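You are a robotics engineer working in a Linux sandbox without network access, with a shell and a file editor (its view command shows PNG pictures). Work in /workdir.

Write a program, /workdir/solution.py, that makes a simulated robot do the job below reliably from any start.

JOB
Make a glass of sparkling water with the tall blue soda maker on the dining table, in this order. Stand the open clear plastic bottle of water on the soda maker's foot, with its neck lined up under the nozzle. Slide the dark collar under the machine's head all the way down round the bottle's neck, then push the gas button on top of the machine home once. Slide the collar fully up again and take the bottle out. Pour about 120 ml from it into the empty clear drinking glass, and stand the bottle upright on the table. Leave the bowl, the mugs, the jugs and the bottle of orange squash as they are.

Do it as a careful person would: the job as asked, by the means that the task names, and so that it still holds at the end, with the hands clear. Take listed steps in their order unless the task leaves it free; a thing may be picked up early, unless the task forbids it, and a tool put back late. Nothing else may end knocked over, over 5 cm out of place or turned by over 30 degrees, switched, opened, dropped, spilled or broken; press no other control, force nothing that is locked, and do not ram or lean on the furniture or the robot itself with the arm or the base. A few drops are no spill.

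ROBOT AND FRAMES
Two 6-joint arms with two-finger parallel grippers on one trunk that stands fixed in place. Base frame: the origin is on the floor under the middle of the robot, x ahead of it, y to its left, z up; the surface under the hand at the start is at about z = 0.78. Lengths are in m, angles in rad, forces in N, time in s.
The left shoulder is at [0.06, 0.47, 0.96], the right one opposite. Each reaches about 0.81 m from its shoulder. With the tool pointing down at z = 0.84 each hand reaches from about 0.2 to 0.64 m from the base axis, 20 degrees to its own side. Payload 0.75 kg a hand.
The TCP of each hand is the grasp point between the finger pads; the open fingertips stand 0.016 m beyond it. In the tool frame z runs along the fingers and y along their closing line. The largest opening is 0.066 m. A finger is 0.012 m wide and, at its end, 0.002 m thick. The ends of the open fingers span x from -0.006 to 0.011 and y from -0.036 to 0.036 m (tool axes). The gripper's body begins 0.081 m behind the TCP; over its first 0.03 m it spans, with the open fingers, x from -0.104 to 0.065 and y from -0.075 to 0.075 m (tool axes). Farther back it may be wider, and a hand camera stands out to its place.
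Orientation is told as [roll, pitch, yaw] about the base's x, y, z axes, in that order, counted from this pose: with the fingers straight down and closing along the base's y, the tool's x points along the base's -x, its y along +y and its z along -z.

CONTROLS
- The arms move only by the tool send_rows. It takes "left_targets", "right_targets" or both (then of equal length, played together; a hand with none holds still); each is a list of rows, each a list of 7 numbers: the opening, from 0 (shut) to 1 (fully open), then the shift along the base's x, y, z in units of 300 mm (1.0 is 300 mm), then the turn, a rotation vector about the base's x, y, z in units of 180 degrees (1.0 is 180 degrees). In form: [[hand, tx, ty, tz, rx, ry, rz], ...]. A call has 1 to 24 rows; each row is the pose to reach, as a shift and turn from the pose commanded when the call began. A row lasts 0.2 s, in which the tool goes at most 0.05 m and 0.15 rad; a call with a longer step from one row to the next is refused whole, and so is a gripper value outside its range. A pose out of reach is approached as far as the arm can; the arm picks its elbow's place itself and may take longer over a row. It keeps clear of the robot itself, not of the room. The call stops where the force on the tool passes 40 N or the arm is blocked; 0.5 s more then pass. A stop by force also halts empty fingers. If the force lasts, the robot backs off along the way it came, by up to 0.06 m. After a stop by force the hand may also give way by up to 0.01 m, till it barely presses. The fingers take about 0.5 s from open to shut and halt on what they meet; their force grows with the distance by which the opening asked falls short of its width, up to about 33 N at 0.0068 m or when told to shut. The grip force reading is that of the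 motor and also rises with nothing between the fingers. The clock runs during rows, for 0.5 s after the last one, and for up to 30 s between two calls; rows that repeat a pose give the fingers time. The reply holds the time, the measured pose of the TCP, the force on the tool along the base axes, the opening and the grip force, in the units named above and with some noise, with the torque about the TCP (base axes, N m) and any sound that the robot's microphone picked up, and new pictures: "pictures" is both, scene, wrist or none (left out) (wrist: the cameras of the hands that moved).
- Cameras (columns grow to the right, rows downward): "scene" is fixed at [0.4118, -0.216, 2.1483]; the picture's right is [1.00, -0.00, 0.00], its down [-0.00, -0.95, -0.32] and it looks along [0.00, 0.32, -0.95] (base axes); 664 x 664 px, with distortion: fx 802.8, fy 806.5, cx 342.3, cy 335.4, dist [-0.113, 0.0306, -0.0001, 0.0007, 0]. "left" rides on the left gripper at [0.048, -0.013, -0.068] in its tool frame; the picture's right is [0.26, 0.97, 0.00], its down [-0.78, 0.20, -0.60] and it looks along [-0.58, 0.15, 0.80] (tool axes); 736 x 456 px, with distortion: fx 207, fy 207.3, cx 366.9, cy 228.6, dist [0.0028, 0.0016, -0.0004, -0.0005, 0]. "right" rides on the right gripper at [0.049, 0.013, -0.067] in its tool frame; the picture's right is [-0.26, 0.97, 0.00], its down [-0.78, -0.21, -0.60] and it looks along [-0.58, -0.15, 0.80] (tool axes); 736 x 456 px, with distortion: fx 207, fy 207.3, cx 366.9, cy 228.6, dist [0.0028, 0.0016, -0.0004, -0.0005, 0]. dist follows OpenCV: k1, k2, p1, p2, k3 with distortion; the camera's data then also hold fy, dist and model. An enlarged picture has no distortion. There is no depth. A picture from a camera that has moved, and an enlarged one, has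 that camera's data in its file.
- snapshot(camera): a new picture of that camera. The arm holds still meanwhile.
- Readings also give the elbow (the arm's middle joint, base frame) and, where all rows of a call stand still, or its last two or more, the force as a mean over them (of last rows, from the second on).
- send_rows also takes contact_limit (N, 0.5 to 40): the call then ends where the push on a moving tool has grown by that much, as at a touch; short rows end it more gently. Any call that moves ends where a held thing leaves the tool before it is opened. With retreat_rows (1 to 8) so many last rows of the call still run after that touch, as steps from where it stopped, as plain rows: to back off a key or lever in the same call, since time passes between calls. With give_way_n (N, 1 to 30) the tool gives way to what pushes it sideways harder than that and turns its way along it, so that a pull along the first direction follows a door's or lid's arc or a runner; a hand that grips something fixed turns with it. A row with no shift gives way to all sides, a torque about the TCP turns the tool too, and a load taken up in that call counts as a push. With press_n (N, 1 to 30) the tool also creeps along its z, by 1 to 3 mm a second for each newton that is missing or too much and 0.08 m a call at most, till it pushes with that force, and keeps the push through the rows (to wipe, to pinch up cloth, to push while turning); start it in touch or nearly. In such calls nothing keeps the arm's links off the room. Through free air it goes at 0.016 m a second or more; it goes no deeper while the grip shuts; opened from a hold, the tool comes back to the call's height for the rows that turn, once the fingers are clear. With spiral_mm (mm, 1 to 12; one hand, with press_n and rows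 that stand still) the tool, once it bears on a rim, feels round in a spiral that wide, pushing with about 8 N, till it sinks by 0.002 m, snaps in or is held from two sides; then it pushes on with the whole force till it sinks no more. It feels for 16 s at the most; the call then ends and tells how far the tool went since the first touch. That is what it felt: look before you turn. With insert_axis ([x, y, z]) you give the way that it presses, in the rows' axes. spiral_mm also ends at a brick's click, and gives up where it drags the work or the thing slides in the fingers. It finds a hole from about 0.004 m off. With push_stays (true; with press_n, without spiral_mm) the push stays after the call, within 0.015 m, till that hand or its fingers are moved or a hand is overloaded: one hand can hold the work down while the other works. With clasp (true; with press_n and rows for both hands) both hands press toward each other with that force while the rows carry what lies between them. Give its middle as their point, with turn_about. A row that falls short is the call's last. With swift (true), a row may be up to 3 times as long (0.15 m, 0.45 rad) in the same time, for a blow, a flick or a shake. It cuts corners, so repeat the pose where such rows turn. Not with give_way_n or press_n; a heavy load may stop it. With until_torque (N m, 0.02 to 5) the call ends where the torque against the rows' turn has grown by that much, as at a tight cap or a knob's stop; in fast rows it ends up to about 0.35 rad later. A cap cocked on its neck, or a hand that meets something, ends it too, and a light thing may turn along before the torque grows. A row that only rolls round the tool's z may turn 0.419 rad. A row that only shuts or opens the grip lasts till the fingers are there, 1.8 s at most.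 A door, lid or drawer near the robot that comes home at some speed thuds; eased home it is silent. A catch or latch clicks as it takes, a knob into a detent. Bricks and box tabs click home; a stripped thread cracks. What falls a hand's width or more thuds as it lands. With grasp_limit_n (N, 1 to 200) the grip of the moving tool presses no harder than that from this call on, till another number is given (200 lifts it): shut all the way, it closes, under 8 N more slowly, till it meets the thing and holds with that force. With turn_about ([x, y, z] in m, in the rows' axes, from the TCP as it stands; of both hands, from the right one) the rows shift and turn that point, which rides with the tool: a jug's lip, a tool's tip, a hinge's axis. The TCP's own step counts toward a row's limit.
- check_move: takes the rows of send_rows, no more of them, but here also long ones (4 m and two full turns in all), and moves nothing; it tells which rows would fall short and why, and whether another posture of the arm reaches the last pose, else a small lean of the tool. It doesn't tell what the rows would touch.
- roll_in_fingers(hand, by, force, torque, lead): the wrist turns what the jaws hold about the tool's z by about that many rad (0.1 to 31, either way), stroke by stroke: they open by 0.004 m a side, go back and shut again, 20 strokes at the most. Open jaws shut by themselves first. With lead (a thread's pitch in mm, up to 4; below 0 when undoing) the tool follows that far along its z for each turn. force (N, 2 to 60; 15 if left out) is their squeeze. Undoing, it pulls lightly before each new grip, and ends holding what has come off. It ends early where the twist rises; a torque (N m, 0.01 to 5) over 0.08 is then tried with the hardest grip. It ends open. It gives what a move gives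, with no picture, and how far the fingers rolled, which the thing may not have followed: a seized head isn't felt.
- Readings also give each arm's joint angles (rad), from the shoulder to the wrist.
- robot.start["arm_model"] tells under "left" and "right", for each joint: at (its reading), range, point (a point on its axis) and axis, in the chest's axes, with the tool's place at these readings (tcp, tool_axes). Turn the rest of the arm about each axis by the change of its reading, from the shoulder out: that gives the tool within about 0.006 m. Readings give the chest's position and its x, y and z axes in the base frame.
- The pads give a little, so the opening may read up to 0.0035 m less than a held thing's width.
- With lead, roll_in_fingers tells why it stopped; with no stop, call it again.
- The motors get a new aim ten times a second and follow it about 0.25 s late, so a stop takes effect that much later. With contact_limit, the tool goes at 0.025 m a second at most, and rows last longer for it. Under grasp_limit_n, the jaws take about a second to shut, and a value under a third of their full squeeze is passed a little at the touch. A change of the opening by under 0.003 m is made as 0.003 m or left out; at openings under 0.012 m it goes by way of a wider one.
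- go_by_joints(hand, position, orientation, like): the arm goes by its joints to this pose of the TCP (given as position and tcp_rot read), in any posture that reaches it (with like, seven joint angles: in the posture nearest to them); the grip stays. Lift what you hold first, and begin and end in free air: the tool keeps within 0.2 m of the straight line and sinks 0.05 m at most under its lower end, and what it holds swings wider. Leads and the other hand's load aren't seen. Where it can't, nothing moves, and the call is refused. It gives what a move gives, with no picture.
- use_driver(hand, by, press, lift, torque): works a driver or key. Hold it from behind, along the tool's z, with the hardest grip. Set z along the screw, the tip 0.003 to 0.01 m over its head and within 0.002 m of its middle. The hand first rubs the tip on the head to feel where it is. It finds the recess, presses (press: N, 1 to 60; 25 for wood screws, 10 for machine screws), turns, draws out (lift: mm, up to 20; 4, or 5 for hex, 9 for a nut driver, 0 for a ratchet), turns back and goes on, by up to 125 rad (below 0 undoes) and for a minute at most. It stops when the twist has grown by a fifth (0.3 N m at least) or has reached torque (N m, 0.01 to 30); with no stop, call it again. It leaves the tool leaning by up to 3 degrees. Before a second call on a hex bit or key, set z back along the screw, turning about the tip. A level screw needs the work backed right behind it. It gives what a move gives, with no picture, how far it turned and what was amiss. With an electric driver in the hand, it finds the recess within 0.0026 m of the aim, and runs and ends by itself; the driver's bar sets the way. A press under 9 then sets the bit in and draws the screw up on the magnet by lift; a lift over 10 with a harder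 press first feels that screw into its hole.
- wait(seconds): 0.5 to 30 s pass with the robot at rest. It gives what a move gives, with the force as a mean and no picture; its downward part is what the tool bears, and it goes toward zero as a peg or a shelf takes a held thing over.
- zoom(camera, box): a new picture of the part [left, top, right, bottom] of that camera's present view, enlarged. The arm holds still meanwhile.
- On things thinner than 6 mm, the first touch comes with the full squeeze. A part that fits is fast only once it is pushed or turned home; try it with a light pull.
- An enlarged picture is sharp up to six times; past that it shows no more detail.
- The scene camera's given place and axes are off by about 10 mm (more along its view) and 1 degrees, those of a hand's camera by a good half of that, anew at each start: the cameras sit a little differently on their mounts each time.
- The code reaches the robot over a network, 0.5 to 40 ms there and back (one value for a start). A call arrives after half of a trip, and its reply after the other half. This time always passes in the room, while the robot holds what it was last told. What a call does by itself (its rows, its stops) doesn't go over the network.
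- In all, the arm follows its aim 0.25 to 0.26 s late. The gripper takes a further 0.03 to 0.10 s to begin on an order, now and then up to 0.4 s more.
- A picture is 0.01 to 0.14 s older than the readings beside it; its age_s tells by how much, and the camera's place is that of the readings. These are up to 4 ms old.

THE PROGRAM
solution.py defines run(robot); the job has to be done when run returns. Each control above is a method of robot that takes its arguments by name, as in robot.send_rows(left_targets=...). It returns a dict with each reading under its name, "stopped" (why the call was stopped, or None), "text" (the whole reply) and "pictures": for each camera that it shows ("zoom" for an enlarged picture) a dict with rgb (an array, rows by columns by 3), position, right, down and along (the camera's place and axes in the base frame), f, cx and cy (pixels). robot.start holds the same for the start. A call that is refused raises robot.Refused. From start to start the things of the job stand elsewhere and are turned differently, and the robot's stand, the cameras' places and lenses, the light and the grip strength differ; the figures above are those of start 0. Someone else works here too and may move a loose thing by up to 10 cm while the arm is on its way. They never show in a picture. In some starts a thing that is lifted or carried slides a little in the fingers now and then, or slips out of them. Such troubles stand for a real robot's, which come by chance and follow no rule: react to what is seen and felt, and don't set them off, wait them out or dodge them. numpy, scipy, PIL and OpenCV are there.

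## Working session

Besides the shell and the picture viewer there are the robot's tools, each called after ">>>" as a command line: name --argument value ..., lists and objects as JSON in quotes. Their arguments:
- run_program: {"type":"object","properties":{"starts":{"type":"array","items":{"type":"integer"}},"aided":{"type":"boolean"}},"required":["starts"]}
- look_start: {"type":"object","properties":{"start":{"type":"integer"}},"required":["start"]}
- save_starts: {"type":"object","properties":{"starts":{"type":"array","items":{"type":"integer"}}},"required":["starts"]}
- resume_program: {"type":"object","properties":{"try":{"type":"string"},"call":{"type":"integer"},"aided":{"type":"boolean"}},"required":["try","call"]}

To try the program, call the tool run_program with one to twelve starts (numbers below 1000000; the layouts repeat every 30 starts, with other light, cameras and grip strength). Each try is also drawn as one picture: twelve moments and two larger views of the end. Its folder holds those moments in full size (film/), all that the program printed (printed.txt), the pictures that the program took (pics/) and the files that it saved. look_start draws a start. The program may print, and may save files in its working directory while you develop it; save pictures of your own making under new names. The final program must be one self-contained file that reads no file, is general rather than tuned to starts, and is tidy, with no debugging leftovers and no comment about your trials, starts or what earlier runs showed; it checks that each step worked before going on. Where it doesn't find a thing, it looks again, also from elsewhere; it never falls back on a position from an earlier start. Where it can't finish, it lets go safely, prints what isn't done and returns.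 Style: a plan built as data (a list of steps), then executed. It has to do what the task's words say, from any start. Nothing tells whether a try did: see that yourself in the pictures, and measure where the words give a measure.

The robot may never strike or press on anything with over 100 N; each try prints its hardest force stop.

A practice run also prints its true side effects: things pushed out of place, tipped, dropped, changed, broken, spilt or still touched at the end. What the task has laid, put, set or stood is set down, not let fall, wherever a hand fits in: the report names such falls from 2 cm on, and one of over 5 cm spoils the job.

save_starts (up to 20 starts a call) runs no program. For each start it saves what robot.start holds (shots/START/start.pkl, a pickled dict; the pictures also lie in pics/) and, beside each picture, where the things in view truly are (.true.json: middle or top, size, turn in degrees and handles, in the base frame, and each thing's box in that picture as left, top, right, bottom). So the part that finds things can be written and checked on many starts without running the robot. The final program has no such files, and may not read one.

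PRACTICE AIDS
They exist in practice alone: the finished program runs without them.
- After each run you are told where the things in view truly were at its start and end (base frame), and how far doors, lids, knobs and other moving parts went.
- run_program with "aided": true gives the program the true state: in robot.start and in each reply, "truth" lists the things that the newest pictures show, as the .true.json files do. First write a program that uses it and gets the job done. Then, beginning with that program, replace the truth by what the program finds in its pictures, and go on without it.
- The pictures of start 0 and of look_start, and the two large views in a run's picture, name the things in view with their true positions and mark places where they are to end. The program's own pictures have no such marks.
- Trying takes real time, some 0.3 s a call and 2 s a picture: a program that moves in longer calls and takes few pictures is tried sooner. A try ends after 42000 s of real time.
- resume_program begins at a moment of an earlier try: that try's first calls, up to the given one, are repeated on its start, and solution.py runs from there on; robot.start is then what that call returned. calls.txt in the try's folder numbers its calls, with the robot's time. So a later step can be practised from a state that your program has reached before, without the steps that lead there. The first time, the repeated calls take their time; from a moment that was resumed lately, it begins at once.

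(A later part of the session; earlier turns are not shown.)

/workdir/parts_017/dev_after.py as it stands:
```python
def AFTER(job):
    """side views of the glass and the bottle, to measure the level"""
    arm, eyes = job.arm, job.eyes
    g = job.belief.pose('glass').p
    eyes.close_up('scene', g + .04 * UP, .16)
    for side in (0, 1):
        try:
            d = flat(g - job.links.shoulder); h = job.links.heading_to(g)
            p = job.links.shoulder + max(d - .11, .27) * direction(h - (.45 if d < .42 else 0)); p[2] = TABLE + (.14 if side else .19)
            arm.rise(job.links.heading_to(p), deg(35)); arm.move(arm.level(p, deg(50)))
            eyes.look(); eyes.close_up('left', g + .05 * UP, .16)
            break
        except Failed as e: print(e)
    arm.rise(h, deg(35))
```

```bash
cd /workdir; cat parts/b_vision.py
```

```text
OUTLINES = {"machine": machine_outline, "collar": collar_outline,
            "bottle": bottle_outline, "glass": glass_outline}


# ---------------------------------------------------------------- pictures

def blueness(rgb):
    return np.clip((rgb[..., 2] - rgb[..., 0]) / (rgb[..., 2] + rgb[..., 0] + 20), -0.1, 0.2)


def edge_strength(kind, inner, middle, outer):
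    """How much three colours across a place look like an edge; 1 is plain."""
    if kind in ("blue", "pale", "any"):
        contrast = np.linalg.norm(inner - outer, axis=-1) / 25
        bluer = (blueness(inner) - blueness(outer)) / 0.05
        return contrast * np.clip({"blue": bluer, "pale": -bluer, "any": 1}[kind], -1, 1)
    if kind == "dark":
        inner, outer = inner.mean(-1), outer.mean(-1)
        return (outer - inner) / 25 * np.clip((170 - inner) / 30, 0, 1) * np.clip((outer - 30) / 30, 0, 1)
    if kind == "rim":
        inner, middle, outer = (rgb[..., 0] - rgb[..., 2] for rgb in (inner, middle, outer))
        return (np.minimum(inner, outer) - middle) / 6
    if kind == "ring":
        inner, outer = middle, np.minimum(inner, outer)
    darker = 2 * (outer - inner) / (outer + inner + 30)
    return darker[..., 0] / {"clear": 0.10, "faint": 0.04, "ring": 0.12}[kind]


class View:
    """A picture from the hand's camera or the scene camera, with the arm's readings."""

    def __init__(self, picture, reading, on_hand):
        self.picture, self.reading, self.on_hand = picture, reading, on_hand
        self.told = Pose(np.array(picture["position"], float),
                         squared_up([picture["right"], picture["down"], picture["along"]]))
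        self.rgb = np.asarray(picture["rgb"], np.float32)
        self.size = np.array(self.rgb.shape[1::-1])
        self.blurred = {}

    def project(self, seen):
        """Pixels of points that are given in the camera's axes."""
        pic = self.picture
        depth = np.maximum(seen[..., 2], 1e-3)
        x, y = seen[..., 0] / depth, seen[..., 1] / depth
        if "dist" in pic:
            k1, k2, p1, p2, k3 = pic["dist"]
            r2 = np.minimum(x * x + y * y, 1.5 * ((self.size / 2 / pic["f"]) ** 2).sum())
            bulge = 1 + r2 * (k1 + r2 * (k2 + r2 * k3))
            x, y = (x * bulge + 2 * p1 * x * y + p2 * (r2 + 2 * x * x),
                    y * bulge + 2 * p2 * x * y + p1 * (r2 + 2 * y * y))
        return np.stack([pic["cx"] + pic["f"] * x, pic["cy"] + pic.get("fy", pic["f"]) * y], -1)

    def shows(self, pixels):
        return np.all((pixels > 2) & (pixels < self.size - 3), axis=-1)

    def colours(self, pixels, blur=0.6):
        if blur not in self.blurred:
            self.blurred[blur] = cv2.GaussianBlur(self.rgb, (0, 0), blur)
        grid = np.clip(pixels, -9, 9999).astype(np.float32)
        return cv2.remap(self.blurred[blur], grid, None, cv2.INTER_LINEAR, borderMode=cv2.BORDER_REPLICATE)

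    def lay(self, outline, relative):
        """The part of an outline in view, its pixels, outward normals and line widths."""
        seen = relative.place(outline.points)
        keep = (seen[:, 2] > 0.015) & self.shows(self.project(seen))
        keep &= (outline.kind != "ring") | (seen[:, 2] < 0.0015 * self.picture["f"])
        outline, seen = outline.only(keep), seen[keep]
        pixels = self.project(seen)
        run = self.project(seen + 1e-4 * outline.along @ relative.R.T) - pixels
        away = self.project(seen + 1e-4 * outline.outward @ relative.R.T) - pixels
        normals = unit(run[:, ::-1] * (1, -1))
        normals *= np.where((normals * away).sum(1) < 0, -1, 1)[:, None]
        thin = np.isin(outline.kind, ("ring", "rim"))
        reach = np.where(thin, 1.5 + 0.0012 * self.picture["f"] / seen[:, 2], 1.0)
        return outline, pixels, normals, reach

    def strengths(self, kinds, pixels, normals, reach, blur=0.6):
        """Edge strengths for each outline point (rows) at its trial pixels (columns)."""
        tap = (normals * np.maximum(reach, 1.5 * blur)[:, None])[:, None]
        found = np.zeros(pixels.shape[:2])
        for kind in np.unique(kinds):
            rows = kinds == kind
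            found[rows] = edge_strength(kind, *(self.colours(pixels[rows] + side * tap[rows], blur)
                                                for side in (-1, 0, 1)))
        return found * self.shows(pixels)

    def support(self, kinds, pixels, normals, reach, blur):
        """How well an outline is borne out at each trial place. Glass makes no strong edges."""
        found = self.strengths(kinds, pixels, normals, reach, blur)
        opaque = np.isin(kinds, ("faint", "rim"))[:, None] & (np.abs(found) > 7)
        return np.where(opaque, -0.5, np.clip(found, -0.5, 1)).mean(0)

    def nearest_edges(self, kinds, pixels, normals, reach, window):
        """Distance of each point's edge along its normal, and its strength."""
        steps = np.arange(-window - 0.5, window + 0.6, 0.5)
        found = self.strengths(kinds, pixels[:, None] + normals[:, None] * steps[:, None], normals, reach)
        before, peak, after = found[:, :-2], found[:, 1:-1], found[:, 2:]
        steps = steps[1:-1]
        merit = np.clip(peak, 0, 1.5) * ((peak >= before) & (peak > after))
        best = np.arange(len(found)), (merit * np.exp(-0.7 * (steps / window) ** 2)).argmax(1)
        bend = np.minimum(before[best] - 2 * peak[best] + after[best], -1e-6)
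        offset = steps[best[1]] + np.clip(0.25 * (before[best] - after[best]) / bend, -0.25, 0.25)
        return offset, np.minimum(merit[best], 1)


Reading = namedtuple("Reading", "tool joints rest opening")


# ---------------------------------------------------------------- the filter

class Belief:
    """Where everything is, as six corrections to each of a few frames."""

    FRAMES = ("scene", "mount", "joints", "machine", "collar", "bottle", "glass")

    def __init__(self, links):
        self.links = links
        self.slot = {name: np.arange(6) + 6 * i for i, name in enumerate(self.FRAMES)}
        self.x = np.zeros(6 * len(self.FRAMES))
        self.P = np.eye(len(self.x))
        self.home, self.parent = {}, {}
        origin = Pose(np.zeros(3), np.eye(3))
        self.put("scene", origin, [0.012] * 3 + [0.015] * 3)
        self.put("mount", origin, [0.005] * 3 + [0.006] * 3)
        self.put("joints", origin, [0.03] * 6)
        self.put("collar", origin, [1e-4] * 6, "machine")

    def put(self, name, pose, doubt, parent=None):
        """Starts a frame afresh; its parent is the room, the hand or the machine."""
        slot = self.slot[name]
        self.home[name], self.parent[name] = pose, parent
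        self.x[slot] = self.P[slot] = self.P[:, slot] = 0
        self.P[slot, slot] = np.square(doubt)

    def stand(self, name, pose, doubt):
        self.put(name, pose, [doubt, doubt, 3e-4, 1e-3, 1e-3, 0.1 if name == "machine" else 1e-3])

    def loosen(self, name, doubt):
        self.P[self.slot[name], self.slot[name]] += np.square(doubt)

    def saved(self):
        return self.x.copy(), self.P.copy(), dict(self.home), dict(self.parent)

    def restore(self, saved):
        self.x, self.P, self.home, self.parent = (part.copy() for part in saved)

    def local(self, name, x=None):
        return self.home[name].nudged((self.x if x is None else x)[self.slot[name]])

    def pose(self, name, reading=None, x=None):
        x = self.x if x is None else x
        if name in ("hand", "fingers"):
            return self.links.forward(reading.joints + x[self.slot["joints"]])[0] @ reading.rest
        local = self.local(name, x)
        return self.pose(self.parent[name], reading, x) @ local if self.parent[name] else local

    def camera(self, view, x=None):
        x = self.x if x is None else x
        if not view.on_hand:
            return view.told.nudged(x[self.slot["scene"]])
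        mount = (view.reading.tool.inverse() @ view.told).nudged(x[self.slot["mount"]])
        return self.pose("hand", view.reading, x) @ mount

    def relative(self, view, name, x=None):
        return self.camera(view, x).inverse() @ self.pose(name, view.reading, x)

    def lay(self, view, name, x=None):
        relative = self.relative(view, name, x)
        if name == "fingers":
            return view.lay(fingers_outline(view.reading.opening), relative)
        return view.lay(self.unhidden(view, OUTLINES[name](relative.inverse().p), relative), relative)

    def unhidden(self, view, outline, relative):
        """The part of an outline that neither the hand nor the machine's head covers."""
        seen, camera = relative.place(outline.points), self.camera(view)
        lens = self.pose("hand", view.reading).inverse() @ camera
        hidden = behind_fingers(lens.place(seen), lens.p, view.reading.opening)
        if not view.on_hand:
            hidden |= crosses(box_planes(WRIST), lens.place(seen), lens.p)
            if "machine" in self.home:
                lens = self.pose("machine").inverse() @ camera
                hidden |= crosses(box_planes(HEAD), lens.place(seen), lens.p) & (outline.kind != "blue") & (outline.kind != "pale")
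        return outline.only(~hidden)

    def slopes(self, view, name, points, x):
        """How the pixels of a thing's points move with each state."""
        frames = {"joints", "mount" if view.on_hand else "scene", name, self.parent.get(name)}
        pixels = view.project(self.relative(view, name, x).place(points))
        slopes = np.zeros((len(points), 2, len(x)))
        for i in np.concatenate([self.slot[frame] for frame in frames & set(self.FRAMES)]):
            moved = x.copy()
            moved[i] += 1e-6
            slopes[..., i] = (view.project(self.relative(view, name, moved).place(points)) - pixels) / 1e-6
        return slopes

    def snap(self, view, name, x):
        """Tries the likeliest ways in which a thing may be off in the picture."""
        outline, pixels, normals, reach = self.lay(view, name, x)
        if len(pixels) < 12:
            return x
        root = np.linalg.cholesky(self.P)
        slopes = self.slopes(view, name, outline.points, x) @ root
        _, sizes, modes = np.linalg.svd(slopes.reshape(-1, len(x)), full_matrices=False)
        sizes, modes, step = sizes[:4] / np.sqrt(len(pixels)), modes[:4], 1.5
        while np.prod(2 * (3 * sizes / step).astype(int) + 1) > 15000:
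            step *= 1.1
        counts = (3 * sizes / step).astype(int)
        trials = np.stack(np.meshgrid(*(np.arange(-n, n + 1) * step / size
                                        for n, size in zip(counts, sizes))), -1).reshape(-1, 4)
        few = slice(None, None, 1 + len(pixels) // 120)
        moved = pixels[few, None] + np.swapaxes(slopes[few] @ modes.T @ trials.T, 1, 2)
        support = view.support(outline.kind[few], moved, normals[few], reach[few], round(0.6 * step))
        return x + root @ modes.T @ trials[(support - 0.004 * (trials ** 2).sum(1)).argmax()]

    def fit(self, view, name, x):
        """Fits an outline to edges: the new states, their covariance, and which of its points fit."""
        prior = np.linalg.inv(self.P)
        for window in (7, 5, 3, 2, 2):
            outline, pixels, normals, reach = self.lay(view, name, x)
            offsets, strength = view.nearest_edges(outline.kind, pixels, normals, reach, window)
            rows = np.einsum("nij,ni->nj", self.slopes(view, name, outline.points, x), normals)
            step, trust = np.zeros(len(x)), strength * (strength > 0.25)
            for scale in window * np.array([1.0, 0.5, 0.3, 0.3]):
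                weights = trust / (1 + ((offsets - rows @ step) / scale) ** 2) / 1.5 ** 2
                information = prior + rows.T @ (rows * weights[:, None])
                step = np.linalg.solve(information, rows.T @ (weights * offsets) + prior @ (self.x - x))
            x = x + step
        covariance = np.linalg.inv(information)
        return x, (covariance + covariance.T) / 2, (strength > 0.4) & (np.abs(offsets) < 1.3)

    def observe(self, view, name, needed, fewest=20):
        """Takes in what a picture tells of a thing, if the needed share of its outline is there."""
        fits = [self.fit(view, name, x) for x in (self.x, self.snap(view, name, self.x))]
        shares = [fitting.sum() / max(len(fitting), fewest) for _, _, fitting in fits]
        if max(shares) >= needed:
            self.x, self.P, _ = fits[np.argmax(shares)]
        return max(shares)

    def sweep(self, view, name, low, high, height=0.0, step=0.002, blur=0.6):
        """Tries a thing all over a part of the table: (support, pose), best first."""
        camera, found = self.camera(view).inverse(), []
        tiles = np.ceil(np.subtract(high, low) / 0.06).astype(int)
        size = np.subtract(high, low) / tiles
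        shifts = np.stack(np.meshgrid(*(np.arange(-s / 2, s / 2, step) for s in size), [0.0]), -1).reshape(-1, 3)
        for tile in np.ndindex(*tiles):
            pose = standing(*(low + (np.array(tile) + 0.5) * size), height)
            relative = camera @ pose
            whole = OUTLINES[name](relative.inverse().p).only(slice(None, None, 2))
            outline, _, normals, reach = view.lay(self.unhidden(view, whole, relative), relative)
            if len(reach) >= 0.3 * len(whole.kind):
                pixels = view.project(relative.place(outline.points)[:, None] + shifts @ camera.R.T)
                support = view.support(outline.kind, pixels, normals, reach, blur)
                found.append((support.max(), pose.shifted(shifts[support.argmax()])))
        return sorted(found, key=lambda entry: -entry[0])
```

```bash
cd /workdir; cat parts/c_arm.py parts/d_eyes.py
```

```text
# ---------------------------------------------------------------- the arm

class Arm:
    """Moves a hand to true poses, allowing for sag, friction and the readings' errors.

    A joint trails its aim by one lag when it turns down and by another when it
    turns up. Both follow from its lever on the hand; the rest is learnt on the way.
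    """

    BIAS = np.array([0, 0.0265, 0, 0, 0, 0])
    SAG = np.array([0, 0.0745, 0.010, 0.038, 0.038, 0])         # per m of lever
    BOTTLE_SAG = np.array([0, 0.022, 0.013, 0.012, 0.012, 0])   # per m of lever
    FRICTION = np.array([0.003, 0.001, 0.0075, 0.003, 0.0045, 0.003])
    DRAG = np.array([0, 0.035, 0, 0, 0, 0])                     # friction per m of lever

    def __init__(self, robot, links, belief):
        self.robot, self.links, self.belief, self.side = robot, links, belief, links.side
        self.grip, self.clicks, self.strained, self.reading = 1.0, 0, False, None
        self.note(robot.start)
        self.aim, self.trim = self.reading.joints, np.zeros((2, 6))

    def note(self, reply):
        tool, joints = tool_reading(reply, self.side), self.links.joints(reply)
        if self.reading is not None:
            moved = np.abs(joints - self.reading.joints).max()
            self.belief.loosen("joints", min(0.001 + 0.03 * moved, 0.015))
            self.clicks += "click" in reply["text"]
        rest = self.links.forward(joints)[0].inverse() @ tool
        self.reply, self.reading = reply, Reading(tool, joints, rest, reply[f"{self.side}_opening"])

    @property
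    def pose(self):
        return self.belief.pose("hand", self.reading)

    @property
    def joints(self):
        return self.reading.joints + self.belief.x[self.belief.slot["joints"]]

    @property
    def holding(self):
        return self.belief.parent.get("bottle") == "hand"

    @property
    def force(self):
        """The size of the upright force on the hand."""
        return abs(self.reply[f"{self.side}_ft_force"][2])

    def solve(self, goal, q, mode=IN_PLANE):
        q, miss = self.links.solve(goal @ self.reading.rest.inverse(), q, mode)
        if miss > 0.003:
            raise Failed("a place is out of reach")
        return q

    # ---- lags

    def lags(self, q):
        """How far the aim leads each joint as it turns down, and as it turns up."""
        lever = self.links.forward(q)[1][2]
        middle = self.BIAS + (self.SAG + self.holding * self.BOTTLE_SAG) * lever
        return middle + np.outer((-1, 1), self.FRICTION + self.DRAG * np.abs(lever)) + self.trim

    def learn(self, fell=False, rose=False):
        """A joint that has just turned shows one of its lags; any other stands between the two."""
        low, high = self.lags(self.reading.joints)
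        lag = self.aim - self.reading.joints
        fell, rose = fell | (lag < low), rose | (lag > high)
        self.trim = self.trim + [fell * (lag - low), rose * (lag - high)]
        widened = self.trim[1] - self.trim[0]
        excess = widened - np.clip(widened, -self.FRICTION - 0.005 * (self.DRAG > 0), 0.008)
        self.trim = self.trim + [excess * rose, -excess * ~rose]

    # ---- commands

    def send(self, aim, reply):
        self.note(reply)
        self.aim = aim
        if reply["stopped"] or "out of reach" in reply["text"]:
            self.aim, self.trim = self.reading.joints, np.zeros((2, 6))
            raise Failed(reply["stopped"] or "a place is out of reach")

    def play(self, aims):
        """Sends one row for each set of joint angles."""
        for first in range(0, len(aims), 20):
            batch, origin = aims[first:first + 20], self.links.forward(self.aim)[0]
            twists = [origin.twist_to(self.links.forward(q)[0]) for q in batch]
            rows = [[self.grip, *map(float, np.r_[t[:3] / 0.3, t[3:] / np.pi])] for t in twists]
            self.send(batch[-1], self.robot.send_rows(**{f"{self.side}_targets": rows}))

    def paced(self, path, pace):
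        """Points along a path, up to pace apart, easing in and out."""
        poses = [self.links.forward(q)[0] for q in path]
        twists = np.array([a.twist_to(b) for a, b in zip(poses, poses[1:])])
        cost = np.maximum(np.linalg.norm(twists[:, :3], axis=1), np.linalg.norm(twists[:, 3:], axis=1) / 3.3)
        cost = np.r_[0, np.cumsum(cost + 1e-9)]
        steps = np.arange(int(cost[-1] / pace) + 2)
        speeds = np.minimum(1, 0.5 * (1 + np.minimum(steps, steps[::-1])))
        marks = np.cumsum(speeds) / speeds.sum() * cost[-1]
        return np.column_stack([np.interp(marks, cost, joint) for joint in np.transpose(path)])

    def travel(self, path, pace, free=True):
        """Follows a path of true joint angles; a joint's slack is taken up before it turns."""
        before = self.reading.joints
        path = np.array(path) + (before - self.joints)
        low, high = self.lags(before)
        slack, aims = (self.aim - before - low) / (high - low), [self.aim]
        slack, self.strained = np.clip(slack, *((0.3, 0.7) if self.strained else (0, 1))), False
        for here, there in zip(path, path[1:]):
            slack = np.where(there - here > 0.0007, np.maximum(slack, 0.92), slack)
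            slack = np.where(there - here < -0.0007, np.minimum(slack, 0.08), slack)
            aims += [q + (self.lags(q) * [1 - slack, slack]).sum(0) for q in (here, there)]
        self.play(self.paced(aims, pace))
        if free:
            moved, last = self.reading.joints - before, path[-1] - path[-2]
            self.learn((moved < -0.004) & (last < 0), (moved > 0.004) & (last > 0))

    def swing(self, q):
        """Takes the empty hand to a posture, joint by joint."""
        aim = q + self.lags(q).mean(0) - self.trim.mean(0) + self.reading.joints - self.joints
        goal, like = self.links.forward(aim)[0] @ self.reading.rest, np.zeros(7)
        like[self.links.moving] = aim
        angles = Rotation.from_matrix(goal.R @ FINGERS_DOWN).as_euler("xyz")
        self.send(aim, self.robot.go_by_joints(hand=self.side, position=goal.p.tolist(),
                                               orientation=angles.tolist(), like=like.tolist()))
        self.trim, self.strained = np.zeros((2, 6)), False
        self.learn()

    def move(self, goal, pace=0.025, mode=IN_PLANE, free=True):
        """Goes straight to a pose."""
        start, path = self.pose, [self.joints]
        twist = start.twist_to(goal)
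        count = 1 + int(max(np.linalg.norm(twist[:3]) / 0.02, np.linalg.norm(twist[3:]) / 0.08))
        for part in np.arange(1, count + 1) / count:
            path.append(self.solve(start.nudged(part * twist), path[-1], mode))
        self.travel(path, pace, free)

    def settle(self, goal, within=0.001, tries=5):
        """Takes out what sag and friction leave of the way to a pose."""
        for _ in range(tries):
            miss = self.pose.twist_to(self.links.forward(self.solve(goal, self.joints))[0] @ self.reading.rest)
            if np.linalg.norm(miss[:3]) < within and np.linalg.norm(miss[3:]) < 8 * within:
                break
            self.move(goal, 0.015)

    def glide(self, goal, stride=0.025):
        """Goes straight to a pose in short strides, each of which corrects the last."""
        start = self.pose
        twist = start.twist_to(goal)
        count = 1 + int(np.linalg.norm(twist[:3]) / stride)
        for part in np.arange(1, count + 1) / count:
            self.move(start.nudged(part * twist), 0.015)

    def nudge(self, twist, pace, mode):
        """Moves the aim on from where it is, wherever the hand may have got to."""
        goal = self.links.forward(self.aim)[0].nudged(twist)
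        self.play(self.paced([self.aim, self.links.solve(goal, self.aim, mode)[0]], pace))

    def push(self, shift, mode=IN_PLANE):
        """Presses on by a shift; tells whether the hand followed."""
        if not self.strained:
            self.move(self.pose.shifted(0.002 * unit(shift)), 0.01, free=False)
        before, self.strained = self.pose.p, True
        self.nudge(np.r_[shift, 0, 0, 0], 0.006, mode)
        return (self.pose.p - before) @ shift > 0.3 * shift @ shift

    def set_grip(self, grip):
        """Stops pressing, if the arm does, and then moves the fingers."""
        if self.strained:
            self.travel([self.joints] * 2, 0.015, free=False)
        if grip != self.grip:
            self.grip = grip
            self.play([self.aim] * 4)

    def wait(self, seconds):
        self.note(self.robot.wait(seconds=seconds))

    # ---- poses

    def level(self, point, pitch=0.0, roll=0.0):
        """The hand at a point, with the fingers pointing away from the shoulder."""
        return Pose(np.array(point, float), attitude(self.links.heading_to(point), pitch, roll))

    def short_of(self, pose, distance):
        """A pose drawn back towards the shoulder, as far as the arm can fold."""
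        room = self.links.reach_to(pose.p) - 0.31
        return pose.shifted(-np.clip(room, 0, distance) * direction(heading_of(pose.R[:, 2])))

    def rise(self, heading=None, pitch=deg(4)):
        """Folds the arm, with the hand above the bottle and clear of the soda maker."""
        heading = self.links.heading_to(self.pose.p) if heading is None else heading
        point = self.links.shoulder + 0.34 * direction(heading) + (0.16 + 0.05 * pitch) * UP
        folded = np.array([-self.links.outwards * heading, -0.3, 2.5, 0, pitch - 0.7, 0])
        self.swing(self.solve(self.level(point, pitch), folded))

    def park(self):
        """Takes the hand out of the other arm's way and out of the scene camera's."""
        self.rise()
        self.rise(self.links.outwards * deg(30))

    def go(self, goal):
        """Takes the empty hand to a pose; where it has to swing or tip, it rises first."""
        heading = self.links.heading_to(goal.p)
        if abs(heading - self.links.heading_to(self.pose.p)) > deg(10) or self.pose.R[2, 2] < -0.3:
            self.rise()
            self.rise(heading)
        self.move(goal)


# ---------------------------------------------------------------- looking

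class Eyes:
    """Finds things from above, and refines their places with the hand's camera."""

    LOOKOUTS = deg([-55, -15, 30])  # headings, outwards

    def __init__(self, robot, arm, belief):
        self.robot, self.arm, self.belief = robot, arm, belief
        self.latest = {camera: View(robot.start["pictures"][camera], arm.reading, camera != "scene")
                       for camera in ("scene", arm.side)}

    def view(self, camera):
        picture = self.robot.snapshot(camera=camera)["pictures"][camera]
        self.latest[camera] = View(picture, self.arm.reading, camera != "scene")
        return self.latest[camera]

    def close_up(self, camera, point, width=0.38):
        """An enlarged picture round a point. The camera has not moved since its last picture."""
        whole = self.latest[camera]
        seen = self.belief.camera(whole).inverse().place(point)
        half = min(whole.picture["f"] * width / 2 / max(seen[2], 0.1), whole.size.min() / 2)
        centre = np.clip(whole.project(seen), half, whole.size - half)
        box = np.r_[centre - half, centre + half].round().astype(int).tolist()
        return View(self.robot.zoom(camera=camera, box=box)["pictures"]["zoom"], self.arm.reading, whole.on_hand)

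    def look(self, *names):
        """Refines the soda maker and these things from the hand; tells whether the last one is there."""
        view = self.view(self.arm.side)
        return [self.belief.observe(view, name, 0.33) for name in ("machine", *names)][-1] >= 0.33

    def confirm(self, name):
        if not self.look(*{name} - {"machine"}):
            raise Failed(f"the {name} is not where it was seen")

    def resting(self, name, point):
        """The pose of the bottle or glass if it stands at a point, on the table or on the foot."""
        on_foot = gap_to(FOOT, self.belief.pose("machine").inverse().place(point)) == 0
        return standing(*point[:2], on_foot * FOOT.high[2] + (name == "bottle") * NECK)

    def vacant(self, name, point):
        """Whether the bottle or glass can stand at a point: within reach, and with nothing else there."""
        belief, other = self.belief, "glass" if name == "bottle" else "bottle"
        return (self.arm.links.reach_to(point) < 0.95
                and gap_to(COLUMN, belief.pose("machine").inverse().place(point)) > 0.03
                and (other not in belief.home or flat(belief.pose(other, self.arm.reading).p - point) > 0.06))

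    def locate(self, name, near=None, camera="scene"):
        """Searches a hand's breadth round a point, or round where the thing was last seen."""
        belief = self.belief
        near = self.resting(name, belief.pose(name).p if near is None else near).p
        view = self.close_up(camera, np.r_[near[:2], (TABLE + near[2]) / 2])
        found = belief.sweep(view, name, near[:2] - 0.115, near[:2] + 0.115, near[2] - TABLE, 0.0015, 1.5)
        best = before = belief.saved()
        most = 0.62 if view.on_hand else 0.52
        for pose in [pose for _, pose in found if self.vacant(name, pose.p)][:3]:
            belief.restore(before)
            belief.stand(name, self.resting(name, pose.p), 0.003)
            share = belief.observe(view, name, most, fewest=120)
            if share >= most:
                belief.loosen(name, [0.003, 0.003, 0, 0, 0, 0])
                best, most = belief.saved(), share
        belief.restore(best)
        return best is not before

    def views(self):
        """Pictures to search in: as things stand, then with the empty hand at other places."""
        yield "scene", self.view("scene")
        for heading in [] if self.arm.holding else self.LOOKOUTS:
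            self.arm.rise()
            self.arm.rise(self.arm.links.outwards * heading, deg(70))
            for camera in ("scene", self.arm.side):
                yield camera, self.view(camera)

    def find_machine(self):
        for camera, view in self.views():
            for _, pose in self.belief.sweep(view, "machine", (0.42, -0.3), (0.8, 0.6), 0.0, 0.01, 3)[:2]:
                before = self.belief.saved()
                self.belief.stand("machine", pose, 0.03)
                if self.belief.observe(view, "machine", 0.5) >= 0.5:
                    self.belief.loosen("machine", [0.005, 0.005, 0, 0, 0, 0.02])
                    return
                self.belief.restore(before)
        raise Failed("the soda maker is not to be seen")

    def recheck_machine(self):
        view = self.close_up("scene", self.belief.pose("machine").place((0.04, 0, 0.25)), 0.5)
        if self.belief.observe(view, "machine", 0.5) < 0.5:
            self.find_machine()

    def find(self, name):
        """Searches round where the thing was last seen, then all the table in front of and beside the soda maker."""
        if name in self.belief.home and self.locate(name):
            return
        tiles = [(x, y, 0) for x in (-0.155, 0.045) for y in (0, -0.2, 0.2, -0.4, 0.4)]
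        for camera, view in self.views():
            if view.on_hand:
                self.belief.observe(view, "machine", 0.4)
            if any(self.locate(name, tile, camera) for tile in self.belief.pose("machine").p + tiles):
                return
        raise Failed(f"the {name} is not to be seen")
```

```bash
cd /workdir; cat parts/e_job.py
```

```text
# ---------------------------------------------------------------- the job

class Job:
    """The steps. Each checks its result, and can be begun again after recover()."""

    CARRY = 0.025         # the bottle's base over the table: just clear of the foot
    SEATED = 0.0045       # the most by which the neck may be off the nozzle
    AJAR = 0.55           # the fingers' opening for the collar's tab
    SHOULDER_LAG = 0.052  # beyond this lag the shoulder's motor is near its limit
    LIFTING_REACH = 0.65  # farther out, the shoulder may be too weak to lift the bottle
    ASIDE = (-0.17, -0.12, 0)  # where the bottle ends, from the nozzle, if there is room

    def __init__(self, robot, side, helper=None):
        self.helper = helper
        self.links = Linkage(robot.start, side)
        self.belief = Belief(self.links)
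        self.arm = Arm(robot, self.links, self.belief)
        self.eyes = Eyes(robot, self.arm, self.belief)
        self.pouring = Pouring(self)
        self.gassed = False

    # ---- places

    @property
    def machine(self):
        return self.belief.pose("machine")

    @property
    def seat(self):
        return self.machine.place(FOOT.high[2] * UP)

    @property
    def base(self):
        """The middle of the bottle's base."""
        return self.belief.pose("bottle", self.arm.reading).place(-NECK * UP)

    @property
    def dropped(self):
        """How far the collar is below its top."""
        return np.clip(-self.belief.local("collar").p[2], 0, COLLAR_TRAVEL)

    def room(self, points):
        """The gap between a bottle at these points and the glass or the soda maker's foot."""
        to_glass = flat(points - self.belief.pose("glass").p) - GLASS[-1][0]
        return np.minimum(to_glass, gap_to(FOOT, self.machine.inverse().place(points))) - BOTTLE[0][0]

    def strip(self):
        """Points all over the strip of table in front of the soda maker."""
        grid = np.meshgrid(np.arange(-0.24, -0.05, 0.01), np.arange(-0.4, 0.3, 0.01), [0.0])
        points = self.machine.place(np.stack(grid, -1).reshape(-1, 3))
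        return points[self.links.reach_to(points) > 0.31]

    def free_spot(self, near, gap):
        spots = self.strip()
        cramped = np.maximum(0.4 - self.links.reach_to(spots), 0)
        return spots[(flat(spots - near) + 2 * cramped + 10 * np.maximum(gap - self.room(spots), 0)).argmin()]

    def gate(self):
        """The point beside the foot from which the bottle goes in under the nozzle."""
        angles = deg(np.arange(-30, 61, 5))
        ways = np.array([np.linspace(self.seat, self.machine.place(-0.16 * direction(a)), 12) for a in angles])
        to_glass = flat(ways - self.belief.pose("glass").p).min(1)
        return ways[(np.minimum(to_glass, 0.11) - 0.01 * np.abs(angles - deg(30))).argmax(), -1]

    # ---- handling the bottle

    def upright_at(self, base):
        """The hand's pose that has the held bottle upright, with its base at a point."""
        held, neck = self.belief.local("bottle"), base + NECK * UP
        axes = self.arm.level(neck).R
        axes = turn(np.cross(axes @ held.R[:, 2], UP)) @ axes
        return Pose(neck - axes @ held.p, axes)

    def hovering_at(self, point):
        """The same, with the base clear of the foot and the mouth clear of the nozzle."""
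        height = np.interp(flat(point - self.seat), (0.03, 0.08), (FOOT.high[2] + 0.0065, self.CARRY))
        return self.upright_at(np.r_[point[:2], TABLE + height])

    def see_hold(self):
        """Sees how the bottle hangs in the fingers."""
        self.belief.loosen("bottle", [0.006, 0.0003, 0.002, 0, 0.015, 0.015])
        return self.eyes.look("bottle")

    def check_hold(self):
        if self.arm.reading.opening < 0.028:
            raise Failed("the bottle has slipped out")
        if not self.see_hold() or flat(self.belief.local("bottle").p[[0, 2]]) > 0.0045:
            raise Failed("the bottle has slid in the fingers")

    def reach_neck(self):
        """Brings the open fingers round the bottle's neck, looking on the way whether it is still there."""
        arm, eyes = self.arm, self.eyes

        def neck():
            return arm.level(self.base + NECK * UP)

        on_table = self.base[2] < TABLE + 0.005
        if on_table:
            eyes.find("bottle")
            self.fetch()
        arm.go(arm.short_of(neck(), 0.16))
        arm.set_grip(1)
        for distance in (0.16, 0.07):
            arm.settle(arm.short_of(neck(), distance), distance / 50)
            before = self.base
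            if on_table:
                eyes.locate("bottle")
            if flat(self.base - before) > 0.02 or not eyes.look("bottle"):
                eyes.find("bottle")
                raise Failed("the bottle has been moved")
        arm.glide(neck())
        eyes.confirm("bottle")
        arm.settle(neck(), 0.0015)

    def pick_up(self):
        arm, belief = self.arm, self.belief
        if arm.holding:
            return
        self.reach_neck()
        arm.set_grip(0)
        if not 0.031 < arm.reading.opening < 0.041:
            raise Failed("the fingers missed the bottle's neck")
        held = arm.pose.inverse() @ belief.pose("bottle")
        belief.put("bottle", Pose(held.p * (1, 0, 1), held.R), [0.002, 0.001, 0.002, 1e-3, 0.02, 0.02], "hand")
        belief.loosen("joints", 0.01)
        arm.move(self.hovering_at(self.base), 0.008, free=False)
        self.check_hold()

    def fetch(self):
        """Has the other arm bring the bottle nearer, if it stands too far out and nearer to that arm."""
        helper = self.helper
        if not helper or self.links.reach_to(self.base) < max(self.LIFTING_REACH, helper.links.reach_to(self.base)):
            return
        self.arm.park()
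        try:
            helper.survey()
            helper.pick_up()
            spot = helper.free_spot(np.array([self.seat[0] - 0.2, 0, TABLE]), 0.05)
            helper.carry(spot)
            helper.set_down(spot, 0.008)
        except Failed:
            helper.recover()
            raise
        finally:
            helper.arm.park()
        self.eyes.find("bottle")

    def carry(self, goal):
        """Carries the bottle low over the table, round the glass and the foot."""
        if flat(self.base - self.seat) < 0.06:
            self.shift(self.gate())
        self.arm.settle(self.hovering_at(self.base), 0.003, tries=2)
        start, turns = self.base, np.vstack([self.strip(), (self.base + goal) / 2])
        legs = np.concatenate([np.linspace(start, turns, 20), np.linspace(turns, goal, 20)])
        crowding = np.maximum(0.035 - self.room(legs), 0)
        via = turns[(flat(turns - start) + flat(goal - turns) + 10 * (crowding.max(0) + crowding.mean(0))).argmin()]
        straight = flat(via - start) + flat(goal - via) < flat(goal - start) + 0.002
        for point in (goal,) if straight else (via, goal):
            for stop in np.linspace(self.base, point, 2 + int(flat(point - self.base) / 0.12))[1:]:
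                self.arm.move(self.hovering_at(stop), 0.015)
                self.check_hold()

    def shift(self, goal):
        """Moves the bottle between the foot and the nozzle, which leave it little play."""
        self.arm.settle(self.hovering_at(self.base), 0.002, tries=3)
        self.check_hold()
        for stop in np.linspace(self.base, goal, 2 + int(flat(goal - self.base) / 0.025))[1:]:
            self.arm.move(self.hovering_at(stop), 0.015)
            self.check_hold()
            self.arm.settle(self.hovering_at(stop), 0.003, tries=1)

    def set_down(self, spot, within):
        """Lowers the bottle till the hand sinks no more, lets go and backs off."""
        arm = self.arm
        for _ in range(4):
            miss = spot + 0.006 * UP - self.base
            if flat(miss) < within and abs(miss[2]) < 0.003:
                break
            arm.settle(arm.pose.shifted(miss), within, tries=2)
            self.see_hold()
        arm.move(arm.pose.shifted((spot + 0.002 * UP - self.base)[2] * UP), 0.005, free=False)
        base, stalls = self.base, 0
        for _ in range(16):
            base, stalls = (self.base, 0) if arm.push(-0.004 * UP) else (base, stalls + 1)
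            if stalls >= (2 if (base - spot)[2] < 0.005 else 4):
                break
        self.let_go(base, 0.004)

    def let_go(self, base, doubt):
        arm = self.arm
        self.belief.stand("bottle", self.eyes.resting("bottle", base), doubt)
        self.belief.loosen("joints", 0.01)
        arm.set_grip(1)
        arm.glide(arm.short_of(arm.pose, 0.06), 0.03)
        self.eyes.look("bottle")
        arm.move(arm.short_of(arm.pose, 0.1))

    # ---- handling the collar

    def tab(self, pitch=0.0):
        """The hand's pose with one finger over the collar's tab and one under it."""
        return self.arm.level(self.machine.place(TAB_GRIP - self.dropped * UP), pitch, deg(90))

    def reach_tab(self, pitch):
        arm, eyes = self.arm, self.eyes
        arm.go(arm.short_of(self.tab(pitch), 0.1))
        arm.set_grip(self.AJAR)
        eyes.confirm("collar")
        arm.settle(arm.short_of(self.tab(pitch), 0.04), 0.0015)
        eyes.confirm("collar")
        arm.glide(self.tab(pitch), 0.015)
        arm.settle(self.tab(pitch), 0.0015)

    def drive_tab(self, drop):
        """Presses the gripped tab straight up or down till it stays put at the end of its travel.

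        A lift beyond the stop would tip the soda maker, so the way up ends sooner.
        """
        arm, gripped, stalls = self.arm, self.arm.pose.p, 0
        way, patience, overrun = (-1, 2, 0.012) if drop else (1, 1, 0.002)
        for _ in range(45):
            went = way * (arm.pose.p - gripped)[2]
            left = way * (TABLE + TAB_GRIP[2] - drop - arm.pose.p[2])
            if (stalls >= patience and left < 0.008 and went > 0.0025) or left < -overrun or arm.force > 35:
                break
            shift = way * (0.01 if left > 0.02 else 0.005) * UP + 0.3 * (gripped - arm.pose.p) * (1, 1, 0)
            loaded = (arm.reading.joints - arm.aim)[1] > self.SHOULDER_LAG
            stalls = 0 if arm.push(shift, BY_FOREARM if loaded else IN_PLANE) else stalls + 1

    # ---- steps

    def survey(self):
        self.belief.observe(self.eyes.latest[self.arm.side], "fingers", 0.5)
        self.eyes.find_machine()
        self.arm.rise(self.links.outwards * deg(30))
        self.eyes.find("bottle")
        self.eyes.find("glass")
        self.arm.rise(self.links.heading_to(self.seat))
        self.eyes.confirm("machine")

    def seat_bottle(self):
        self.pick_up()
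        if flat(self.base - self.seat) > 0.08:
            self.eyes.locate("glass")
            self.carry(self.gate())
            self.eyes.confirm("machine")
        self.shift(self.seat)
        self.set_down(self.seat, 0.001)
        if flat(self.base - self.seat) > self.SEATED:
            raise Failed("the bottle's neck is not under the nozzle")

    def slide_collar(self, drop):
        """Slides the collar till it is that far below its top."""
        arm, belief = self.arm, self.belief
        if drop and self.dropped < 0.005:
            arm.go(arm.short_of(self.tab(), 0.1))
            if not self.eyes.look("bottle") or flat(self.base - self.seat) > 2 * self.SEATED:
                self.seat_bottle()
        # Lifting by the forearm pitches the hand up, so it begins pitched down.
        self.reach_tab(0.0 if drop else deg(12) * self.dropped / COLLAR_TRAVEL)
        arm.set_grip(0)
        if not 0.003 < arm.reading.opening < 0.014:
            raise Failed("the fingers missed the collar's tab")
        try:
            self.drive_tab(drop)
        finally:
            depth = np.clip(TABLE + TAB_GRIP[2] - arm.pose.p[2], 0, COLLAR_TRAVEL)
            belief.put("collar", Pose(-depth * UP, np.eye(3)), [1e-4, 1e-4, 0.005, 1e-4, 1e-4, 1e-4], "machine")
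            belief.loosen("machine", [0.004, 0.004, 0, 0, 0, 0.03])
            belief.loosen("joints", 0.01)
        arm.set_grip(self.AJAR)
        arm.move(arm.short_of(self.tab(), 0.06), 0.015)
        self.eyes.recheck_machine()
        self.eyes.confirm("collar")
        if abs(self.dropped - drop) > 0.004:
            raise Failed("the collar is not at its stop")
        arm.move(arm.short_of(self.tab(), 0.11))

    def push_button(self):
        """Pushes with the shut fingertips till the button clicks, and home from there."""
        if self.gassed:
            return
        arm = self.arm

        def over(height):
            hand = arm.level(self.machine.place(BUTTON + height * UP), deg(27))
            return hand.shifted(-hand.R @ FINGERTIP)

        arm.go(arm.short_of(arm.level(self.seat + 0.385 * UP), 0.19))
        arm.set_grip(0)
        arm.swing(arm.solve(arm.short_of(over(0.045), 0.14), arm.joints))
        self.eyes.confirm("machine")
        clicks = arm.clicks
        try:
            arm.move(over(0.035))
            self.eyes.look()
            arm.settle(over(0.022), 0.003)
            for _ in range(25):
                if arm.clicks > clicks or arm.force > 35 or arm.pose.p[2] < over(-0.014).p[2]:
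                    break
                arm.push(-0.004 * UP)
            if arm.clicks == clicks:
                raise Failed("the gas button did not click")
            arm.push(-0.009 * UP)
            arm.wait(1.5)
        finally:
            self.gassed = arm.clicks > clicks
            arm.move(over(0.045))
            arm.move(arm.short_of(over(0.045), 0.14))
            arm.rise()

    def take_out(self):
        self.pick_up()
        if self.room(self.base) < 0:
            self.eyes.locate("glass")
            self.shift(self.gate())

    def pour(self, volume):
        self.pouring.run(volume)

    def stand_bottle(self):
        if self.arm.holding or self.room(self.base) < 0 or not self.eyes.locate("bottle"):
            self.pick_up()
            spot = self.free_spot(self.machine.place(self.ASIDE), 0.05)
            self.carry(spot)
            self.set_down(spot, 0.005)
        self.arm.rise()
        self.eyes.find("bottle")

    def recover(self):
        """Puts down what is held, draws the hand back and looks whether the soda maker is still there."""
        arm = self.arm
        if "glass" not in self.belief.home:
            return
        if arm.holding and arm.reading.opening < 0.028:
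            self.let_go(self.base, 0.01)
        elif arm.holding:
            front = self.machine.place(np.linspace((0, 0, FOOT.high[2]), (-0.045, 0, FOOT.high[2]), 10))
            spots = np.vstack([front, self.free_spot(self.base, 0.015)])
            spot = spots[flat(spots - self.base).argmin()]
            if flat(spot - self.base) > 0.008:
                arm.glide(self.hovering_at(self.base))
                arm.glide(self.hovering_at(spot))
            self.set_down(spot, 0.01)
        else:
            arm.set_grip(1)
            arm.move(arm.short_of(arm.pose, 0.16))
        arm.rise()
        arm.rise(self.links.heading_to(self.seat))
        self.belief.loosen("machine", [0.008, 0.008, 0, 0, 0, 0.04])
        self.eyes.recheck_machine()
        self.eyes.look()
```

```bash
cd /workdir; cat parts/f_pour.py parts/z_plan.py parts/dev_log.py parts/dev_after.py parts/dev_pour.py
```

```text
# ---------------------------------------------------------------- pouring

class Pouring:
    """Pours in short draughts, and reads the water's level in the glass after each.

    The bottle is rolled about the fingers, with its mouth to the left.
    """

    LOOK = deg(62)      # a tilt at which nothing flows and the hand's camera sees into the glass
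    FLOW = 31 / deg(1)  # ml for each rad that the bottle is tipped farther

    def __init__(self, job):
        self.job, self.arm, self.eyes, self.belief = job, job.arm, job.eyes, job.belief
        self.heading = self.tilt = self.poured = 0.0
        self.depth = deg(75)  # the greatest roll of the hand so far, as it is read

    def pose(self, tilt):
        """The hand's pose for a tilt: the lip nears the glass as the bottle's body rises over it."""
        held, glass = self.belief.local("bottle"), self.belief.pose("glass").p
        ahead, left = direction(self.heading), direction(self.heading + np.pi / 2)
        axes, tip = attitude(self.heading), turn(-tilt * ahead)
        axes = tip @ turn(np.cross(axes @ held.R[:, 2], UP)) @ axes
        height = max(0.135, 0.228 * np.cos(tilt) + 0.043 * np.sin(tilt) + Job.CARRY)
        lip = glass - (0.004 + 0.105 * max(0, 1 - tilt / deg(65))) * left - 0.002 * ahead + height * UP
        return Pose(lip - tip @ (0.016 * left + (0.228 - NECK) * UP) - axes @ held.p, axes)

    def choose_heading(self):
        """Points the fingers as straight from the shoulder as the joints' limits allow."""
        links = self.job.links
        for offset in deg(np.arange(0, 76, 12.5)):
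            self.heading = links.heading_to(self.belief.pose("glass").p) + offset
            q = links.solve(self.arm.level(self.pose(0).p), self.arm.joints, IN_PLANE)[0]
            for tilt in deg(np.arange(0, 101, 20)):
                q, miss = links.solve(self.pose(tilt), q)
                if miss > 0.001 or np.abs(q[:, None] - links.limits).min() < 0.2:
                    break
            else:
                return
        raise Failed("the glass is out of reach")

    def tip_to(self, tilt, pace=0.015):
        path = [self.arm.joints]
        for part in np.linspace(self.tilt, tilt, 2 + int(abs(tilt - self.tilt) / 0.08))[1:]:
            path.append(self.arm.solve(self.pose(part), path[-1], FREELY))
        self.tilt = tilt
        self.arm.travel(path, pace)

    def roll(self):
        return np.arccos(-self.arm.reading.tool.R[2, 0])

    def draught(self, depth):
        """Tips the bottle to a roll, the last of the way by the wrist alone, and back again."""
        arm = self.arm
        self.tip_to(self.tilt + depth - deg(5) - self.roll())
        self.tip_to(self.tilt + depth - deg(3) - self.roll(), 0.008)
        for part in (0.8, 1, 1):
            short = depth - self.roll()
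            if short > deg(0.1):
                arm.nudge(np.r_[0, 0, 0, -part * short * arm.reading.tool.R[:, 2]], 0.002, FREELY)
        self.depth = max(depth, self.roll())
        arm.wait(2)
        self.tilt += deg(3)
        self.tip_to(self.LOOK, 0.02)
        arm.wait(1)

    def measure(self):
        self.job.check_hold()
        return 0.0

    def fill(self, volume):
        for depth in deg([81, 84, 86, 87.5, 89, 90.3, 91.3]):
            self.measure()
            self.draught(depth)
        self.measure()

    def run(self, volume):
        job, arm = self.job, self.arm
        job.pick_up()
        if not self.eyes.locate("glass"):
            job.carry(job.free_spot(job.machine.place(job.ASIDE), 0.05))
            self.eyes.find("glass")
        self.choose_heading()
        job.carry((self.pose(0) @ self.belief.local("bottle")).p)
        arm.move(self.pose(0), 0.015, FREELY)
        try:
            for tilt in (deg(30), deg(48), self.LOOK):
                self.tip_to(tilt)
                job.check_hold()
            self.fill(volume)
        finally:
            self.tip_to(0.0, 0.02)
            arm.move(job.hovering_at(job.base), 0.015, FREELY)


Step = namedtuple("Step", "what action arguments")

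PLAN = [
    Step("find the soda maker, the bottle and the glass", Job.survey, ()),
    Step("stand the bottle under the nozzle", Job.seat_bottle, ()),
    Step("slide the collar down", Job.slide_collar, (COLLAR_TRAVEL,)),
    Step("push the gas button", Job.push_button, ()),
    Step("slide the collar up", Job.slide_collar, (0.0,)),
    Step("take the bottle out", Job.take_out, ()),
    Step("pour 120 ml into the glass", Job.pour, (120,)),
    Step("stand the bottle on the table", Job.stand_bottle, ()),
]
TRIES = 6


def attempt(robot, action, *arguments):
    """Runs an action; returns what went wrong, or None."""
    try:
        action(*arguments)
    except (Failed, robot.Refused) as trouble:
        return str(trouble)
    return None


def run(robot):
    job = Job(robot, "left", helper=Job(robot, "right"))
    for index, step in enumerate(PLAN):
        for _ in range(TRIES):
            trouble = attempt(robot, step.action, job, *step.arguments)
            if trouble is None:
                print(f"Done: {step.what}.")
                break
            print(f"Trying to {step.what}: {trouble}.")
            attempt(robot, job.recover)
        else:
            print("Not done: " + "; ".join(rest.what for rest in PLAN[index:]) + ".")
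            return


# ---- DEV
import pickle, copy, time, traceback, sys
LOG = []
TRUTH = {}
JOB = []
STD = ('left_', 'right_', 'chest', 'clock', 'left joints', 'right joints')
def mm(v): return np.round(np.asarray(v) * 1000, 1).tolist()
def dg(v): return np.round(np.degrees(v), 1).tolist()
def callers(): return '<'.join(f.name for f in traceback.extract_stack()[::-1] if f.name not in ('g', 'callers', 'play', 'send', 'nudge', '_logged_view', 'travel', 'attempt', 'run', 'wrapped', '<module>', '<listcomp>', '<genexpr>', '__init__', 'view') and 'solution' in f.filename)
def state(b): return dict(x=b.x.copy(), P=b.P.copy(), home={k: tuple(v) for k, v in b.home.items()}, parent=dict(b.parent))
def armstate(a): return dict(aim=a.aim.copy(), trim=a.trim.copy(), grip=a.grip, strained=a.strained)
class Spy:
    def __init__(s, robot):
        s._r = robot; s.start = robot.start; s.Refused = robot.Refused; s.n = 0; s.t = 0; s._truth(robot.start)
    def _truth(s, r):
        for t in r.get('truth', []) or []: TRUTH[t['name']] = dict(t, n=s.n)
    def __getattr__(s, k):
        f = getattr(s._r, k)
        def g(**kw):
            r = f(**kw); s.n += 1; s._truth(r); s.t = r.get('clock', s.t)
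            if k in ('send_rows', 'wait', 'go_by_joints'):
                extra = [l for l in r['text'].split('\n') if l.strip() and not l.startswith(STD + ('stops so far',))]
                LOG.append(dict(k=k, n=s.n, kw=kw, r={a: b for a, b in r.items() if a not in ('pictures', 'text')}, by=callers(), side=JOB[0].arm.side))
                j = JOB[0]; a = j.arm
                if 'machine' in j.belief.home:
                    q = j.links.joints(r); tool = tool_reading(r, a.side); rd = Reading(tool, q, j.links.forward(q)[0].inverse() @ tool, 0); p = j.belief.pose('hand', rd)
                    print(f"{s.n} t{s.t:.0f} {callers()[:60]} {mm(j.machine.inverse().place(p.p))} F{np.round(r[a.side + '_ft_force']).astype(int).tolist()} pitch {dg(np.arcsin(-p.R[2,2]))} roll {dg(np.arccos(-tool.R[2,0]))} op {r[a.side + '_opening']}", *(['!!', r['stopped'], extra] if extra or r['stopped'] else []))
            return r
        return g
def versus(job):
    b = job.belief; m = b.pose('machine'); o = ''
    seat = TRUTH.get("soda maker's seat")
    if seat:
        org = np.array(seat['top']) - [0, 0, .015]
        for n, tn, off in (('bottle', 'soda bottle', .114 - NECK), ('glass', 'juice glass', .0475)):
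            if n in b.home and tn in TRUTH and TRUTH[tn]['n'] == job.arm.robot.n:
                p = m.inverse() @ b.pose(n, job.arm.reading); t = TRUTH[tn]
                o += f" {n} true {mm(t['centre'] - org)} tilt {t['tilt']} err {mm(p.place([0, 0, off]) - (t['centre'] - org))};"
        c = TRUTH.get('soda maker collar'); o += f" collar {c and c['now']}/{-b.local('collar').p[2]:.4f}"
    return o
_view_init = View.__init__
def _logged_view(self, picture, reading, on_hand):
    _view_init(self, picture, reading, on_hand)
    p = dict(picture); p['rgb'] = cv2.imencode('.png', np.ascontiguousarray(p['rgb']))[1]
    j = JOB[0]
    LOG.append(dict(k='view', n=j.arm.robot.n, tag=[], by=callers(), on_hand=on_hand, side=j.links.side, view=(p, (tuple(reading.tool), reading.joints, tuple(reading.rest), reading.opening)),
                    state=state(j.belief), arm=armstate(j.arm), truth=copy.deepcopy(TRUTH)))
    self.entry = LOG[-1]; self.shares = []
View.__init__ = _logged_view
_observe = Belief.observe
def _logged_observe(self, view, name, needed, **k):
    share = _observe(self, view, name, needed, **k); view.shares.append((name, round(float(share), 2)))
    if name not in view.entry['tag']: view.entry['tag'].append(name)
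    view.entry['after'] = state(self)
    return share
Belief.observe = _logged_observe
def _after(cls, name):
    f = getattr(cls, name)
    def wrapped(self, *a, **k):
        r = f(self, *a, **k); j = JOB[0]; e = [l for l in LOG if l['k'] == 'view'][-1]; e['after'] = state(j.belief)
        held = f" held {mm(j.belief.local('bottle').p)} {dg(j.belief.local('bottle').R[1:, 2])} lean {dg(j.belief.pose('bottle', j.arm.reading).R[:2, 2])}" if j.arm.holding else ''
        base = f" base {mm(j.machine.inverse().place(j.base))}" if 'bottle' in j.belief.home and a[:1] == ('bottle',) else ''
        print(f"   {e['n']} {name} {a[:1]} -> {round(float(r), 2)} {SHARES}{base}{held}{versus(j)}"); SHARES.clear()
        return r
    setattr(cls, name, wrapped)
SHARES = []
def _sharing(self, view, name, needed, **k):
    s = _logged_observe(self, view, name, needed, **k); SHARES.append(round(float(s), 2)); return s
Belief.observe = _sharing
_after(Eyes, 'look'); _after(Eyes, 'locate')
_job_init = Job.__init__
class Own:
    def __init__(s, robot, job): s._r = robot; s._j = job
    def __getattr__(s, k): JOB[:] = [s._j]; return getattr(s._r, k)
MAIN = []
def _job(self, robot, *a, **k): JOB[:] = MAIN[:] = [self]; _job_init(self, Own(robot, self), *a, **k)
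Job.__init__ = _job
_run = run
def run(robot):
    robot = Spy(robot)
    try:
        _run(robot)
        if 'AFTER' in globals(): AFTER(MAIN[0])
    except Exception: print(traceback.format_exc())
    pickle.dump(dict(log=LOG, start={k: v for k, v in robot.start.items() if k != 'pictures'}), open('log.pkl', 'wb'))
    print('\n' * 1500)
def AFTER(job):
    """views of the glass from above and from the side, to measure the level"""
    arm, eyes = job.arm, job.eyes
    eyes.locate('glass'); g = job.belief.pose('glass').p
    eyes.close_up('scene', g + .04 * UP, .16)
    d = flat(g - job.links.shoulder); h = job.links.heading_to(g)
    try:
        p = job.links.shoulder + max(d - .11, .27) * direction(h - (.45 if d < .42 else 0)); p[2] = TABLE + .19
        arm.rise(job.links.heading_to(p), deg(35)); arm.move(arm.level(p, deg(50)))
        eyes.look(); eyes.close_up('left', g + .05 * UP, .16)
    except Failed as e: print(e)
    arm.rise(h, deg(35))
PLAN[:] = [PLAN[0], PLAN[6], PLAN[7]]
def _glass_zoom(self): self.eyes.close_up('left', self.belief.pose('glass').place(.055 * UP), .15)
def _measure(self):
    self.job.check_hold(); _glass_zoom(self); return 0.
Pouring.measure = _measure
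_wait = Arm.wait
def _w(self, seconds):
    if seconds == 2 and JOB[0].pouring.depth > deg(85):
        e = JOB[0].eyes; e.view('left'); e.close_up('scene', self.belief.pose('glass').place(.1 * UP), .2)
    _wait(self, seconds)
Arm.wait = _w
_tip = Pouring.tip_to
def _t(self, tilt, pace=0.015):
    _tip(self, tilt, pace)
    if abs(tilt - deg(48)) < 1e-6:
        self.eyes.view('left'); _glass_zoom(self); self.eyes.close_up('scene', self.belief.pose('glass').place((0, -.07, .08)), .38)
Pouring.tip_to = _t
```

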